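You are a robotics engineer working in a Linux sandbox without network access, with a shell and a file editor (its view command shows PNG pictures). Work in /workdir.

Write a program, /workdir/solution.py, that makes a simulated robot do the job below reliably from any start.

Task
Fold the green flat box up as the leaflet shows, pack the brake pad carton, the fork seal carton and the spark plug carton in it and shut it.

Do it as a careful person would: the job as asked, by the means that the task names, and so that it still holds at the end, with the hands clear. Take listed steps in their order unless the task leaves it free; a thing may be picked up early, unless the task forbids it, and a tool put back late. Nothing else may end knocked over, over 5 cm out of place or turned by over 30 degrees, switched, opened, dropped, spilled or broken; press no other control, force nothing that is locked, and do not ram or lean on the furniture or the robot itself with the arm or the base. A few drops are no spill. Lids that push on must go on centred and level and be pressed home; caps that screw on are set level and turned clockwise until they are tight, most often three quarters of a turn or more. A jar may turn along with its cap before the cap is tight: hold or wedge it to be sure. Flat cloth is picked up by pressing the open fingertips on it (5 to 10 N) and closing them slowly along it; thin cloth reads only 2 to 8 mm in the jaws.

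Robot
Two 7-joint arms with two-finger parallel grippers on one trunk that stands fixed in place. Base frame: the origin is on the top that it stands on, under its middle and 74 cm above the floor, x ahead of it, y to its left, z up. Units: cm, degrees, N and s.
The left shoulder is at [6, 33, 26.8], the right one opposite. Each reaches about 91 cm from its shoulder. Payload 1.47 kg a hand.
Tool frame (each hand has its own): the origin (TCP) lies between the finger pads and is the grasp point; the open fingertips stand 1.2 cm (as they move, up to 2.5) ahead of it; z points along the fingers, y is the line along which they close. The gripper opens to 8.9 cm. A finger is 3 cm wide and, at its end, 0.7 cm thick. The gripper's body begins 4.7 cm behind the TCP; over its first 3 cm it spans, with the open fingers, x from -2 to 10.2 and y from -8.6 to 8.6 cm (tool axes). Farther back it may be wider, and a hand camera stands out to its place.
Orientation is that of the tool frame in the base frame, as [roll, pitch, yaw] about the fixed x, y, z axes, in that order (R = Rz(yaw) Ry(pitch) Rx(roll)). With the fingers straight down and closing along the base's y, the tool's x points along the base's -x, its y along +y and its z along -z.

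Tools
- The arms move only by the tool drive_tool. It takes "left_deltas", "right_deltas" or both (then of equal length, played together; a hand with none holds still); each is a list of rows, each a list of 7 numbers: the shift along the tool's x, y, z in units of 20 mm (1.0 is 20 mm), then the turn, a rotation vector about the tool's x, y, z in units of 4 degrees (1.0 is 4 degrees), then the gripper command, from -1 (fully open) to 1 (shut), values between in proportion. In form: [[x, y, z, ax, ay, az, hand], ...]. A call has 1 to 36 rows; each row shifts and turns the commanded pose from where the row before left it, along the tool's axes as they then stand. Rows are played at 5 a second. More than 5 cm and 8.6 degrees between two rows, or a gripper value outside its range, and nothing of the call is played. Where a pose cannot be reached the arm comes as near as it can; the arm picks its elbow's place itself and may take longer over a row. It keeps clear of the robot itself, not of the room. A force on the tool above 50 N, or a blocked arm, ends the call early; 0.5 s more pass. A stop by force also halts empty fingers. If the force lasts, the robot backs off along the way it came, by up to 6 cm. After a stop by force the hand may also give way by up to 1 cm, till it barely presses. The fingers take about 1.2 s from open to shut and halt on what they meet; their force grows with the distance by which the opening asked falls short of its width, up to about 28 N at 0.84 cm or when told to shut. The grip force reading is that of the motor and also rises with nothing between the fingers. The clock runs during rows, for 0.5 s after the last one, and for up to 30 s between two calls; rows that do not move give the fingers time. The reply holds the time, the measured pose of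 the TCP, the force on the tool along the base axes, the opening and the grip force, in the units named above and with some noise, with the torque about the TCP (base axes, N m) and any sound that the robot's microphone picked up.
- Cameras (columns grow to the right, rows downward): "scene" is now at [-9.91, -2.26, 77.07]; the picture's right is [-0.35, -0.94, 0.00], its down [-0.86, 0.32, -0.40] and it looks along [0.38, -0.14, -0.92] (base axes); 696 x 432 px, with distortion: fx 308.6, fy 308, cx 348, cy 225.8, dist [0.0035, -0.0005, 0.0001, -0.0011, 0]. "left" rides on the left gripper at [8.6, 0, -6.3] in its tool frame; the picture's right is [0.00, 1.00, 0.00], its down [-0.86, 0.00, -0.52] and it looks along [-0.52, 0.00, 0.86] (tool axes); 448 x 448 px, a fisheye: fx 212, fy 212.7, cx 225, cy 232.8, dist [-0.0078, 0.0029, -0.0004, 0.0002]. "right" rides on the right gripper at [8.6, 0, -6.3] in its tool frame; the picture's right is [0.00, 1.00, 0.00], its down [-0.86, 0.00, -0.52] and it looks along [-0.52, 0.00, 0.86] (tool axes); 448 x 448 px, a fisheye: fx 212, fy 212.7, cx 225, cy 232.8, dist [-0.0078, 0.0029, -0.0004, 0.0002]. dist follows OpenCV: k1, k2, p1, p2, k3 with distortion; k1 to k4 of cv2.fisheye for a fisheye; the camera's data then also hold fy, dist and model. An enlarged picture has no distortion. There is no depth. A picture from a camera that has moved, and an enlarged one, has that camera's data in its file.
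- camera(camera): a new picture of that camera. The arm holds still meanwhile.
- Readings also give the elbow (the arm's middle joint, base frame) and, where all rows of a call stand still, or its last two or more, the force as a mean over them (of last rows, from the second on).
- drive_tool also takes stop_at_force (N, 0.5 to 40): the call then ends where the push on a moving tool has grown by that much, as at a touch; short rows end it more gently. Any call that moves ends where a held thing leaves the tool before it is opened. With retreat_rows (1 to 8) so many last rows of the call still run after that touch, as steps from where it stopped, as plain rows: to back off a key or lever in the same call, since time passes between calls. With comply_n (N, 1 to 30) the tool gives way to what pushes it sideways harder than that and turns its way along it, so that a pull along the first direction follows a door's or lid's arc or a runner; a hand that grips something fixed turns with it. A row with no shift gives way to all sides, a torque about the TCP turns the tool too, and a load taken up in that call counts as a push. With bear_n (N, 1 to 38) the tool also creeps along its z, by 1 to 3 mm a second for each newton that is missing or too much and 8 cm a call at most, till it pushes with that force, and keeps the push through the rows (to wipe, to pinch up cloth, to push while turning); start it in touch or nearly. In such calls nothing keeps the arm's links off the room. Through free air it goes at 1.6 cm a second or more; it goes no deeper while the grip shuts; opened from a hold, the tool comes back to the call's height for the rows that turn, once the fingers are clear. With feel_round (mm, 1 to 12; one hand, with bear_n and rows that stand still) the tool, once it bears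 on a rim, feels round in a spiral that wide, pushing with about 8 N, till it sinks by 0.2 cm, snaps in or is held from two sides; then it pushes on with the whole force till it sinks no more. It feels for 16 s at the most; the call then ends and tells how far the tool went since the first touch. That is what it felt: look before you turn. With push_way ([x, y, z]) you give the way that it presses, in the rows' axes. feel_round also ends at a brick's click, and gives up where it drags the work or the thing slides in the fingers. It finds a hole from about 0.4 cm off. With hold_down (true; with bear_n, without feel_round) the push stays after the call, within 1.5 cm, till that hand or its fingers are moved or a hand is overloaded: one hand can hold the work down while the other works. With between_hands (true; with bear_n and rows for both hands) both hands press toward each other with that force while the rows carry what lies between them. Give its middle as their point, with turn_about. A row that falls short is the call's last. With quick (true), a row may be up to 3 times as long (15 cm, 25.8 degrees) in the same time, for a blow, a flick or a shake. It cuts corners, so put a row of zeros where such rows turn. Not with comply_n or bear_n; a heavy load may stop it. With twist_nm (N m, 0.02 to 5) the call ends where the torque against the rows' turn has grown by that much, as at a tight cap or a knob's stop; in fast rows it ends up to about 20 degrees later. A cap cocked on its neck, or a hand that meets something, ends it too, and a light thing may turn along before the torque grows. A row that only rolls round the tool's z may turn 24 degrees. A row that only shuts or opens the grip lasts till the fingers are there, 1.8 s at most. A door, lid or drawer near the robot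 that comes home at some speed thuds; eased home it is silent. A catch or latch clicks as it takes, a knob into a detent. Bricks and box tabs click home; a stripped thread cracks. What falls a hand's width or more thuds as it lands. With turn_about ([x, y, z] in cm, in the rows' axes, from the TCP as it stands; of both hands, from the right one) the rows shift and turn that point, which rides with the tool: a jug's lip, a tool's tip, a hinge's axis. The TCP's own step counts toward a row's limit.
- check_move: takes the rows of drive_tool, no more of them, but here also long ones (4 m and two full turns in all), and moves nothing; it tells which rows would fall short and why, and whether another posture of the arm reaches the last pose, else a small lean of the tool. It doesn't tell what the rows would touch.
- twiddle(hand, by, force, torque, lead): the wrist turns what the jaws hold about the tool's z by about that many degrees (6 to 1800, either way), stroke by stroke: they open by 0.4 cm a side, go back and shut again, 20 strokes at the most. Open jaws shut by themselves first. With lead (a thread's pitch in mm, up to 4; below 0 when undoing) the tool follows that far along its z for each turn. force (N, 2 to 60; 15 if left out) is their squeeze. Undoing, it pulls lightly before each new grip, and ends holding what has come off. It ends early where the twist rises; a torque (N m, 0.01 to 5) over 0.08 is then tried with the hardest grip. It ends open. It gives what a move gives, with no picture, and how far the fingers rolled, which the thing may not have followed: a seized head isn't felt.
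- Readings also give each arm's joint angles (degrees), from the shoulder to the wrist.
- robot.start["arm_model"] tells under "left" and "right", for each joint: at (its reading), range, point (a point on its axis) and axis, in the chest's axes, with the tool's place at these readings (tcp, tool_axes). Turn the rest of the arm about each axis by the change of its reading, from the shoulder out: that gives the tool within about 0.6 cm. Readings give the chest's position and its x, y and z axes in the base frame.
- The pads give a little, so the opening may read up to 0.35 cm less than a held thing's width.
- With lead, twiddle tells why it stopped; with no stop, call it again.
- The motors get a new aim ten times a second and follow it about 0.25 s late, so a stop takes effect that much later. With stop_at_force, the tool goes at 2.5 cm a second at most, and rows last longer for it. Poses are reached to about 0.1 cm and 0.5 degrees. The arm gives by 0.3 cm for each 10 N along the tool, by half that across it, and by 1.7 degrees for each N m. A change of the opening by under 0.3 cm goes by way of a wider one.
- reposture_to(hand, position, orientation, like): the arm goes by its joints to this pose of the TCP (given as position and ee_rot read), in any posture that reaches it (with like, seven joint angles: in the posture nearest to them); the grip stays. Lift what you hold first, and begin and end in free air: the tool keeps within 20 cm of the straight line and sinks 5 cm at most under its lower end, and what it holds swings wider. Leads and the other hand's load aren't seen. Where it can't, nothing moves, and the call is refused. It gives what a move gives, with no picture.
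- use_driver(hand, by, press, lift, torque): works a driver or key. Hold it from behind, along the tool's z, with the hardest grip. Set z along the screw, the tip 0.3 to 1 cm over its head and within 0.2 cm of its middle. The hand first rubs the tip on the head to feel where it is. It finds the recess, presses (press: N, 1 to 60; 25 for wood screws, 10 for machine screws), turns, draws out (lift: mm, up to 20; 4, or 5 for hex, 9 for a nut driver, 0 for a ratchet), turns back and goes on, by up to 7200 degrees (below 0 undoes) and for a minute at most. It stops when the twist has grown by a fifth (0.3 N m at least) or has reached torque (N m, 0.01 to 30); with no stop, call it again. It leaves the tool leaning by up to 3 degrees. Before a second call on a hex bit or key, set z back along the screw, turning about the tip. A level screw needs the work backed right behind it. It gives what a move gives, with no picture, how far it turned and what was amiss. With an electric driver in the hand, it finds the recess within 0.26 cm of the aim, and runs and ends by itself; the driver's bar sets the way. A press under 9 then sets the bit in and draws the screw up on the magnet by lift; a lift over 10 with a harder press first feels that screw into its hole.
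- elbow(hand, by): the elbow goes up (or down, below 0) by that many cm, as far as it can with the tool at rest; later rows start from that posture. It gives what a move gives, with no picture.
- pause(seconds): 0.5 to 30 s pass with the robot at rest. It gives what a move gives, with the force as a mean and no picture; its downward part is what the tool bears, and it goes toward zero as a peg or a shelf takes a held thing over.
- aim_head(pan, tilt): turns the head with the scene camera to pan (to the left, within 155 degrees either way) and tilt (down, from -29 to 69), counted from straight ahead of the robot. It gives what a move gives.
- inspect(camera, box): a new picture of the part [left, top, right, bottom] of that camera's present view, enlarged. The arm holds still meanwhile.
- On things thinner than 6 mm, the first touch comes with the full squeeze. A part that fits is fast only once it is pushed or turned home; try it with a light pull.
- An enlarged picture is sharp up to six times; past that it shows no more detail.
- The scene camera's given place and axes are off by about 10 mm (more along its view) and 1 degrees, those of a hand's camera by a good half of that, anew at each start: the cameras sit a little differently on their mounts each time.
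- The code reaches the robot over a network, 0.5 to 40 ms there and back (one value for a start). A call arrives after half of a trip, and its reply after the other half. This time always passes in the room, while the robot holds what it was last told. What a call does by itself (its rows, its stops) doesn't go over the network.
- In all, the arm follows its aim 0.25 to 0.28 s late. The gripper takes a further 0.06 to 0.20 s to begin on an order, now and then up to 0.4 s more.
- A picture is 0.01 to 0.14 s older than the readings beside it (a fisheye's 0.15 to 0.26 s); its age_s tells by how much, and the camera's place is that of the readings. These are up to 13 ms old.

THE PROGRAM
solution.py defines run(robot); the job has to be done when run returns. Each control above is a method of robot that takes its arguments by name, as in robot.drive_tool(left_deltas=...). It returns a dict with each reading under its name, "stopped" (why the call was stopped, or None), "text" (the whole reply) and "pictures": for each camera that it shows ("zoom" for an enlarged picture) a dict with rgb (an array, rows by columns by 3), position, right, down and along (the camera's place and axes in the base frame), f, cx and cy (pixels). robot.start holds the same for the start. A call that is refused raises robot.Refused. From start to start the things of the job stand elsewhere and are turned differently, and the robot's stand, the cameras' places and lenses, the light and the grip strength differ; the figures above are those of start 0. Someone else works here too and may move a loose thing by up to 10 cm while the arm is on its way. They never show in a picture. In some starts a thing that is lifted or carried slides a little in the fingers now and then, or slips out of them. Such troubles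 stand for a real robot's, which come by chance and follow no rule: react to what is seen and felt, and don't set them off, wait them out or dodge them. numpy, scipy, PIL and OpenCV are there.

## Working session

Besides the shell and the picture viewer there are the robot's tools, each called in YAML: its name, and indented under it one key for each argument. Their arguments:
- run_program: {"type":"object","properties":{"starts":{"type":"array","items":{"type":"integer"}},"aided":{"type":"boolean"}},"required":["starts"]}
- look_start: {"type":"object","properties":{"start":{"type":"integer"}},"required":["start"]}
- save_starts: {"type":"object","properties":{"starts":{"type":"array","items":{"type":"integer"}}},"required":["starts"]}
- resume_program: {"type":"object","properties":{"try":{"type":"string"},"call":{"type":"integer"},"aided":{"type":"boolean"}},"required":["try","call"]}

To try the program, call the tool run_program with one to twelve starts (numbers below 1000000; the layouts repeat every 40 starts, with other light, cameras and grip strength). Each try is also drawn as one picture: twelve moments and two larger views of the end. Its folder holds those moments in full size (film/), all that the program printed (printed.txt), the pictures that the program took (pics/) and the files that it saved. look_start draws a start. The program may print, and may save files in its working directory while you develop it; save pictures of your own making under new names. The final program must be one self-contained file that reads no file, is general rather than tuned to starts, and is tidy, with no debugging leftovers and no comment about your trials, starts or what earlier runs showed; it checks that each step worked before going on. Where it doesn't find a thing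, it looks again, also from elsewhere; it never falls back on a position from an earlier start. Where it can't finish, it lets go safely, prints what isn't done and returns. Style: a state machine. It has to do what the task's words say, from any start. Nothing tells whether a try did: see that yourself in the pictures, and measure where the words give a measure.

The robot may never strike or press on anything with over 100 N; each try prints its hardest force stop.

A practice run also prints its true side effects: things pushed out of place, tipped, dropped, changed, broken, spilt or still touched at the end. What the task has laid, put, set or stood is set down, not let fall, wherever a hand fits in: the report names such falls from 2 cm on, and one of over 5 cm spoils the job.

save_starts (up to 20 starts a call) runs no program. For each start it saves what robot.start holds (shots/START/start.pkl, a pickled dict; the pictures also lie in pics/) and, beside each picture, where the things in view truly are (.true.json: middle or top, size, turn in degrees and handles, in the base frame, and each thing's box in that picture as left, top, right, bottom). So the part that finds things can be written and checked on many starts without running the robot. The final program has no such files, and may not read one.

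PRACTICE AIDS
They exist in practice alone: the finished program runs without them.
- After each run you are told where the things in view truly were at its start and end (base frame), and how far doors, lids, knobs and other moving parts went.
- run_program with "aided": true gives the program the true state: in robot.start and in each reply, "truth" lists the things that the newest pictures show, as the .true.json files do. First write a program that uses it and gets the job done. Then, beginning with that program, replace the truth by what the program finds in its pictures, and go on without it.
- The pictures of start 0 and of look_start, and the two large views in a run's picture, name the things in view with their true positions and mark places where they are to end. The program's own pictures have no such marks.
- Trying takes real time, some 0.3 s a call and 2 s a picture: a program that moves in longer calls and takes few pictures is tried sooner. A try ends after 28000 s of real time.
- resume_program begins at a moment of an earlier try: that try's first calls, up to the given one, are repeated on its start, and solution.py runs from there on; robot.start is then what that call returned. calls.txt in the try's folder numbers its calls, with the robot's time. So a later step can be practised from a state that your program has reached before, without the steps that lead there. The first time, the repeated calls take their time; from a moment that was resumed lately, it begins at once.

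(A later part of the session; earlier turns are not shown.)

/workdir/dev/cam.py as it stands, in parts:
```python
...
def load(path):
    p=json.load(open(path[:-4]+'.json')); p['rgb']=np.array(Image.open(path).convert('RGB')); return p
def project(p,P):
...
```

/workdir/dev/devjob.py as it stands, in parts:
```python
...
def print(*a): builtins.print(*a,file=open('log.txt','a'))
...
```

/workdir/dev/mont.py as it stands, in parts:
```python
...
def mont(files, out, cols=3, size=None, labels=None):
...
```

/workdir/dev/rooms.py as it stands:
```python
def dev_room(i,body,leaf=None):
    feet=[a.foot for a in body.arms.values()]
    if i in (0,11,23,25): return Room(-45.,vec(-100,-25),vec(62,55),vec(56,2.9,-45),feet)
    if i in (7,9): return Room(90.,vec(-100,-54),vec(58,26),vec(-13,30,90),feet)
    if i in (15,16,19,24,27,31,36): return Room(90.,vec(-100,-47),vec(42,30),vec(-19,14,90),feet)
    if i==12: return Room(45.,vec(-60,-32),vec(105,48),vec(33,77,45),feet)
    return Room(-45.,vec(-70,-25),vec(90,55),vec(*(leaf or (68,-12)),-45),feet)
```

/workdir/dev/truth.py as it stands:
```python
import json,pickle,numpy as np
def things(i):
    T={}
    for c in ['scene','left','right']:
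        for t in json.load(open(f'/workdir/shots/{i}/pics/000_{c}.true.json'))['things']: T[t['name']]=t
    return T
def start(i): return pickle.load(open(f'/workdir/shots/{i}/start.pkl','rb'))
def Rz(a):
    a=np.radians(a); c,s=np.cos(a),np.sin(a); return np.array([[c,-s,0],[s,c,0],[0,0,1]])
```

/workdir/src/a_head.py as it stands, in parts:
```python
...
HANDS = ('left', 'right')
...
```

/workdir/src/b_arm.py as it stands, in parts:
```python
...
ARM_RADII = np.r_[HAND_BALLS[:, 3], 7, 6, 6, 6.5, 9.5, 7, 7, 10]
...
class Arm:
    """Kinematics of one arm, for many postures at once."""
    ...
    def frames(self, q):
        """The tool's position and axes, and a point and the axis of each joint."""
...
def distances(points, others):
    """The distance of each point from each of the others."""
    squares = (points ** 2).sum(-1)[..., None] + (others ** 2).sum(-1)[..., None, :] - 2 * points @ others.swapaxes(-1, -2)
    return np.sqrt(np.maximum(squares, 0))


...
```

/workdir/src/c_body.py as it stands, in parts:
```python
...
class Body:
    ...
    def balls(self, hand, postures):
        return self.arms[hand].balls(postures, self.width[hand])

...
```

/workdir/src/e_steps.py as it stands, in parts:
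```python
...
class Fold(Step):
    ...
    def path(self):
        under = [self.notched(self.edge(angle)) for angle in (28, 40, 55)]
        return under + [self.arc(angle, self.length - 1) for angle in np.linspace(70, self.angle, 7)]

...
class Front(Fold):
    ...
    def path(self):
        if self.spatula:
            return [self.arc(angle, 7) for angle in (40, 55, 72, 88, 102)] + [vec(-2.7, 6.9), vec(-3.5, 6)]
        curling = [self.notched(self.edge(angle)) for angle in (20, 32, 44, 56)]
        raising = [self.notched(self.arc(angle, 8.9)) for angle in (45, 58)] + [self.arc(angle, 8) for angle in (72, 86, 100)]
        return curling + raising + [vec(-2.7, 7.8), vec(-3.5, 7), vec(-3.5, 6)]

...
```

View /workdir/view/a.png

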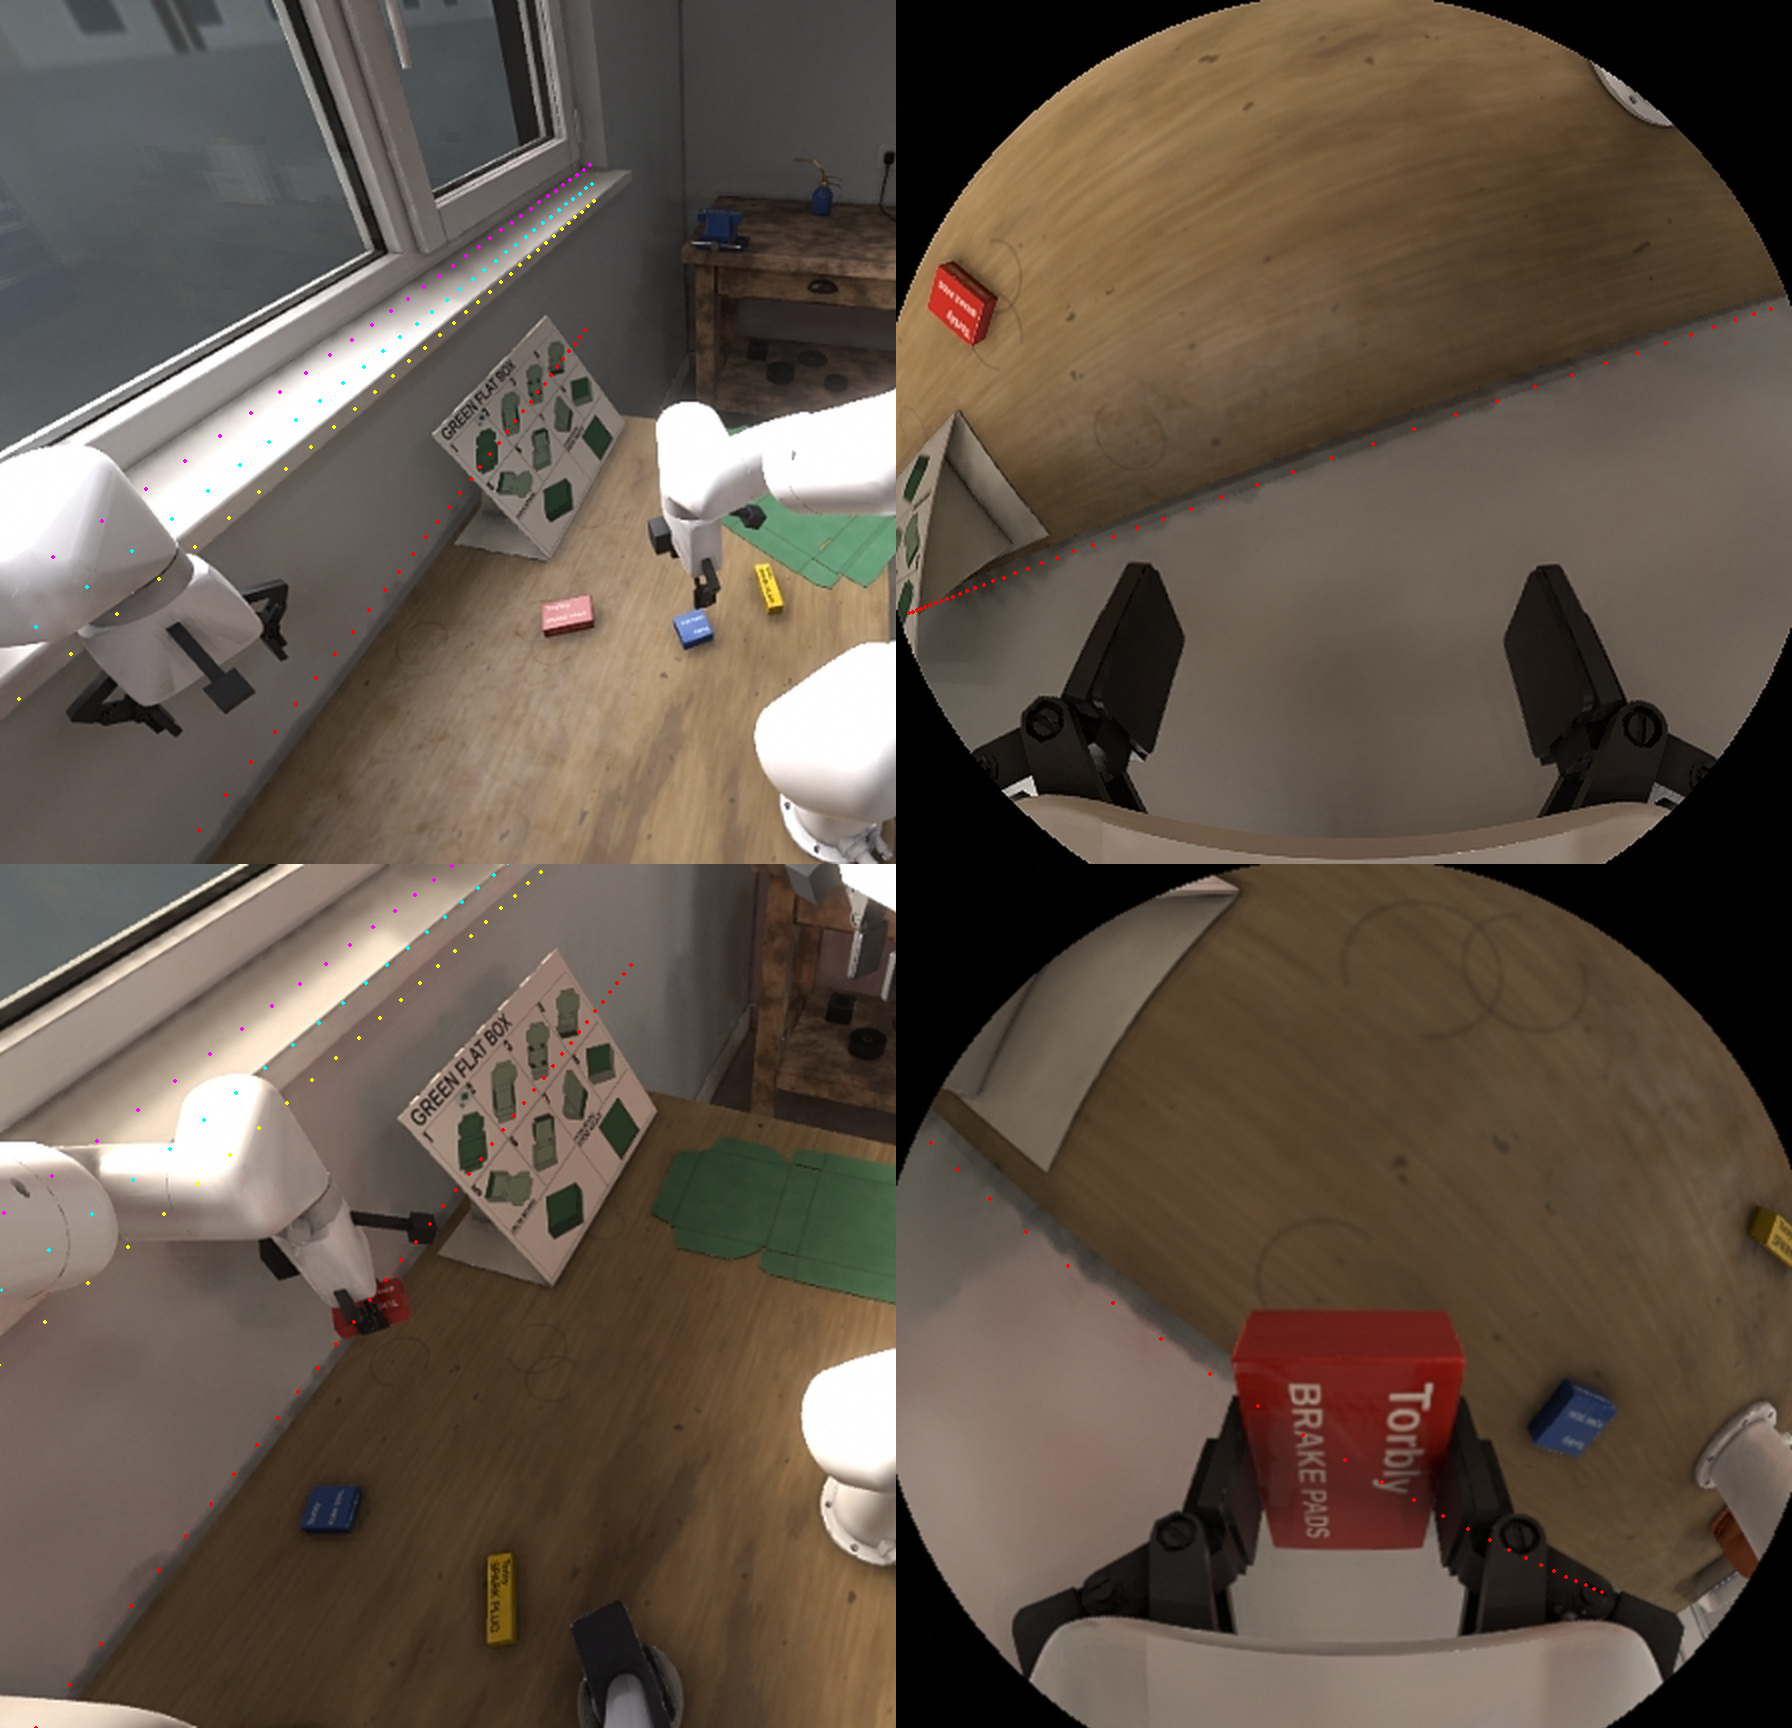

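```bash
cd /workdir; export OMP_NUM_THREADS=1; python - <<'E'
import pickle,glob,sys
sys.path.insert(0,'dev'); from mont import mont; from cam import *
from PIL import Image, ImageDraw
exec(''.join(open(f'/workdir/src/{n}.py').read() for n in('a_head','b_arm')))
np.set_printoptions(precision=0,suppress=True,linewidth=200)
ims=[]
def draw(d,crop=None,z=3):
    p=d['pictures']['scene']; im=Image.fromarray(p['rgb']).resize((696*z,432*z),Image.LANCZOS); D=ImageDraw.Draw(im)
    for h in HANDS:
        a=Arm(d['model'],h); b=a.balls(np.array(d['reading'][h+'_joint angles']),d['reading'][h+'_gripper_width'])
        uv,ok=project(p,b); r=ARM_RADII*p['f']/((b-p['position'])@p['along'])
        for (u,v),rr in zip(uv[ok]*z+z/2,r[ok]*z): D.ellipse([u-rr,v-rr,u+rr,v+rr],outline='red')
    return im.crop(crop) if crop else im
d=pickle.load(open('runs/057_start153/shot000.pkl','rb')); ims.append(draw(d,(850,500,1850,1296)))
for run in ('057_start73','057_start33'):
    fs=[f for f in sorted(glob.glob(f'runs/{run}/shot*.pkl')) if 'scene' in pickle.load(open(f,'rb'))['pictures']]
    for f in fs[-2:]:
        d=pickle.load(open(f,'rb')); q={h:np.array(d['reading'][h+'_joint angles']) for h in HANDS}; B={h:Arm(d['model'],h).balls(q[h],0.) for h in HANDS}
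        G=distances(B['left'],B['right'])-ARM_RADII[:,None]-ARM_RADII
        print(run,f[-7:-4],q,d['reading']['left_position'],d['reading']['right_position'],G.min().round(1),np.unravel_index(G.argmin(),G.shape))
    ims.append(draw(d,z=2).crop((200,0,1200,796)))
mont(ims,'view/a.png',2)
E
grep -v "^ [a-z]" runs/057_start73/log.txt | cut -c1-200 | head -30
```

```text
057_start73 015 {'left': array([ 46.,  41.,  25.,  88., -19.,  38., -90.]), 'right': array([-41.,  -2.,  10., 139.,  18.,  60., 123.])} [33.56, -30.18, 11.45] [37.89, -46.26, 11.41] 8.0 (np.int64(8), np.int64(20))
057_start73 022 {'left': array([63., 53.,  5., 65., -3., 37., 44.]), 'right': array([-35.,  -1.,   3., 138.,  17.,  61., -56.])} [36.94, -38.18, 11.5] [37.98, -46.32, 11.37] 3.3 (np.int64(6), np.int64(7))
057_start33 033 {'left': array([ 74.,  16., -14., 119., -11.,  43., -44.]), 'right': array([ 35., -23., -26., 161.,  20.,  37.,  -5.])} [33.9, -10.61, 11.44] [35.8, -21.58, 11.36] 1.3 (np.int64(8), np.int64(7))
057_start33 036 {'left': array([ 77.,  18., -15., 117., -14.,  43., -34.]), 'right': array([ 35., -23., -26., 161.,  20.,  37.,  -5.])} [33.68, -12.28, 11.4] [35.8, -21.58, 11.36] 0.5 (np.int64(8), np.int64(7))
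ticket 3
t0 #0 == clear_way left side [ 48.3 -64.9 -75. ]
   STOP ft hand): the force on the tool passed its limit at 50 N (the readings are
clear_way: the left arm was stopped on its way: stopped (left hand): the force on the tool passed its limit at 50 N (the readings are from after the stop); the commanded pose is now the measured one
t5 #6 == clear_way left side [ 48.3 -64.9 -75. ]
t21 #19 == clear_way left side [ 48.3 -64.9 -75. ]
t41 #32 == clear_way left side [ 48.3 -64.9 -75. ]
t63 #46 == slide left side [ 48.3 -64.9 -75. ]
t88 #66 == slide left side [ 39.3 -46.8 -76. ]
t100 #78 == calibrate left side [ 37.1 -43.3 -76. ]
t100 #78 == fold left side [ 37.1 -43.3 -76. ]
   STOP row 3 (left hand): the force on the tool passed its limit at 50 N (the rea
fold: stopped in row 3 (left hand): the force on the tool passed its limit at 50 N (the readings are from after the stop); the commanded pose is now the measured one
t178 #142 == fold left side [ 37.4 -44.  -76. ]
t226 #178 == fold right side [ 37.4 -44.  -76. ]
fold: the left arm may not move: it found no way there; nothing moved
not done: right side
not done: left front ear
not done: right front ear
not done: left back ear
not done: right back ear
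not done: front wall
not done: left lid wing
not done: right lid wing
not done: lid flap
not done: cartons
not done: lid
```

View /workdir/view/a.png

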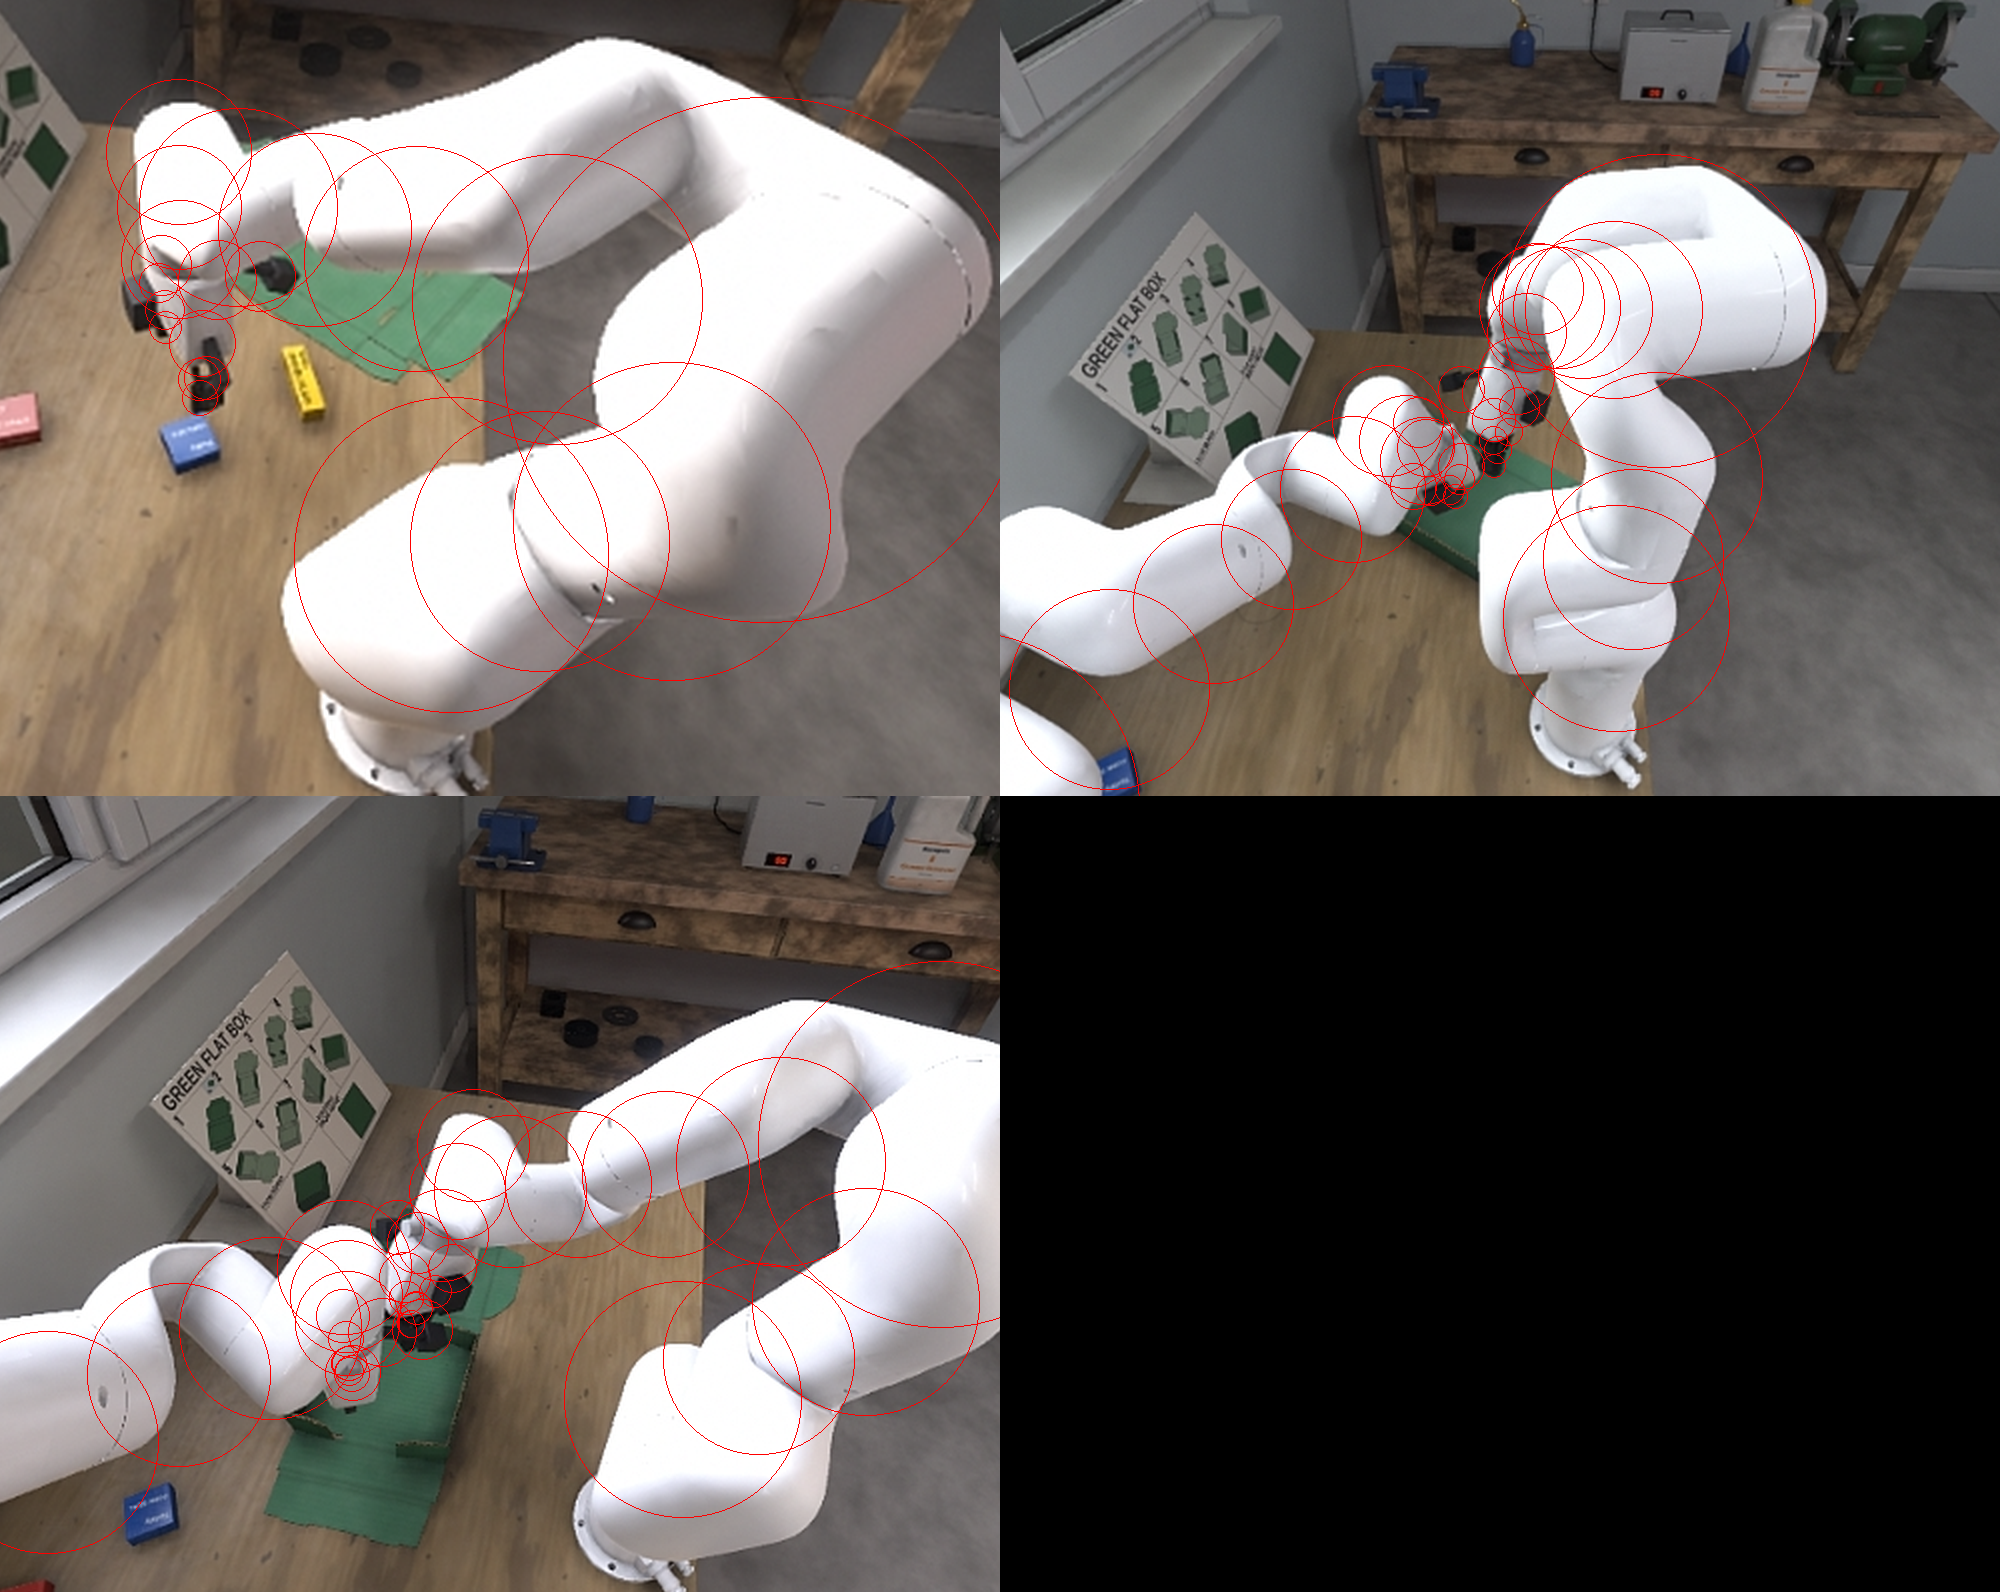

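```bash
cd /workdir; export OMP_NUM_THREADS=1; pkill -f dev/fake.py; python - <<'E'
import sys; sys.path.insert(0,'dev'); import truth, numpy as np
np.set_printoptions(precision=2,suppress=True,linewidth=200)
exec(''.join(open(f'/workdir/src/{n}.py').read() for n in('a_head','b_arm')))
s=truth.start(0); a=Arm(s,'left'); at,tool,P,A=a.frames(np.array([0,0,0,90,0,90,0.])); print(P,A,at,tool,sep='\n')
a=Arm(s,'right'); at,tool,P,A=a.frames(np.array([0,0,0,90,0,90,0.])); print(P,A,at,tool,sep='\n')
E
```

```text
[[ 6.01 33.   26.8 ]
 [ 6.01 33.   26.8 ]
 [ 6.01 33.   56.1 ]
 [11.26 33.   56.1 ]
 [45.51 33.   63.85]
 [45.51 33.   63.85]
 [53.11 33.   54.15]]
[[ 0.  0. -1.]
 [-0.  1.  0.]
 [-0. -0. -1.]
 [-0.  1.  0.]
 [-1. -0.  0.]
 [-0.  1. -0.]
 [ 0.  0.  1.]]
[53.11 33.   39.17]
[[ 1. -0. -0.]
 [-0. -1. -0.]
 [-0.  0. -1.]]
[[  6.01 -33.    26.8 ]
 [  6.01 -33.    26.8 ]
 [  6.01 -33.    56.1 ]
 [ 11.26 -33.    56.1 ]
 [ 45.5  -33.    63.85]
 [ 45.5  -33.    63.85]
 [ 53.11 -33.    54.15]]
[[ 0.  0.  1.]
 [ 0.  1.  0.]
 [ 0.  0.  1.]
 [ 0.  1. -0.]
 [ 1. -0. -0.]
 [ 0.  1.  0.]
 [ 0.  0. -1.]]
[ 53.11 -33.    39.17]
[[ 1. -0.  0.]
 [-0. -1.  0.]
 [ 0. -0. -1.]]
```

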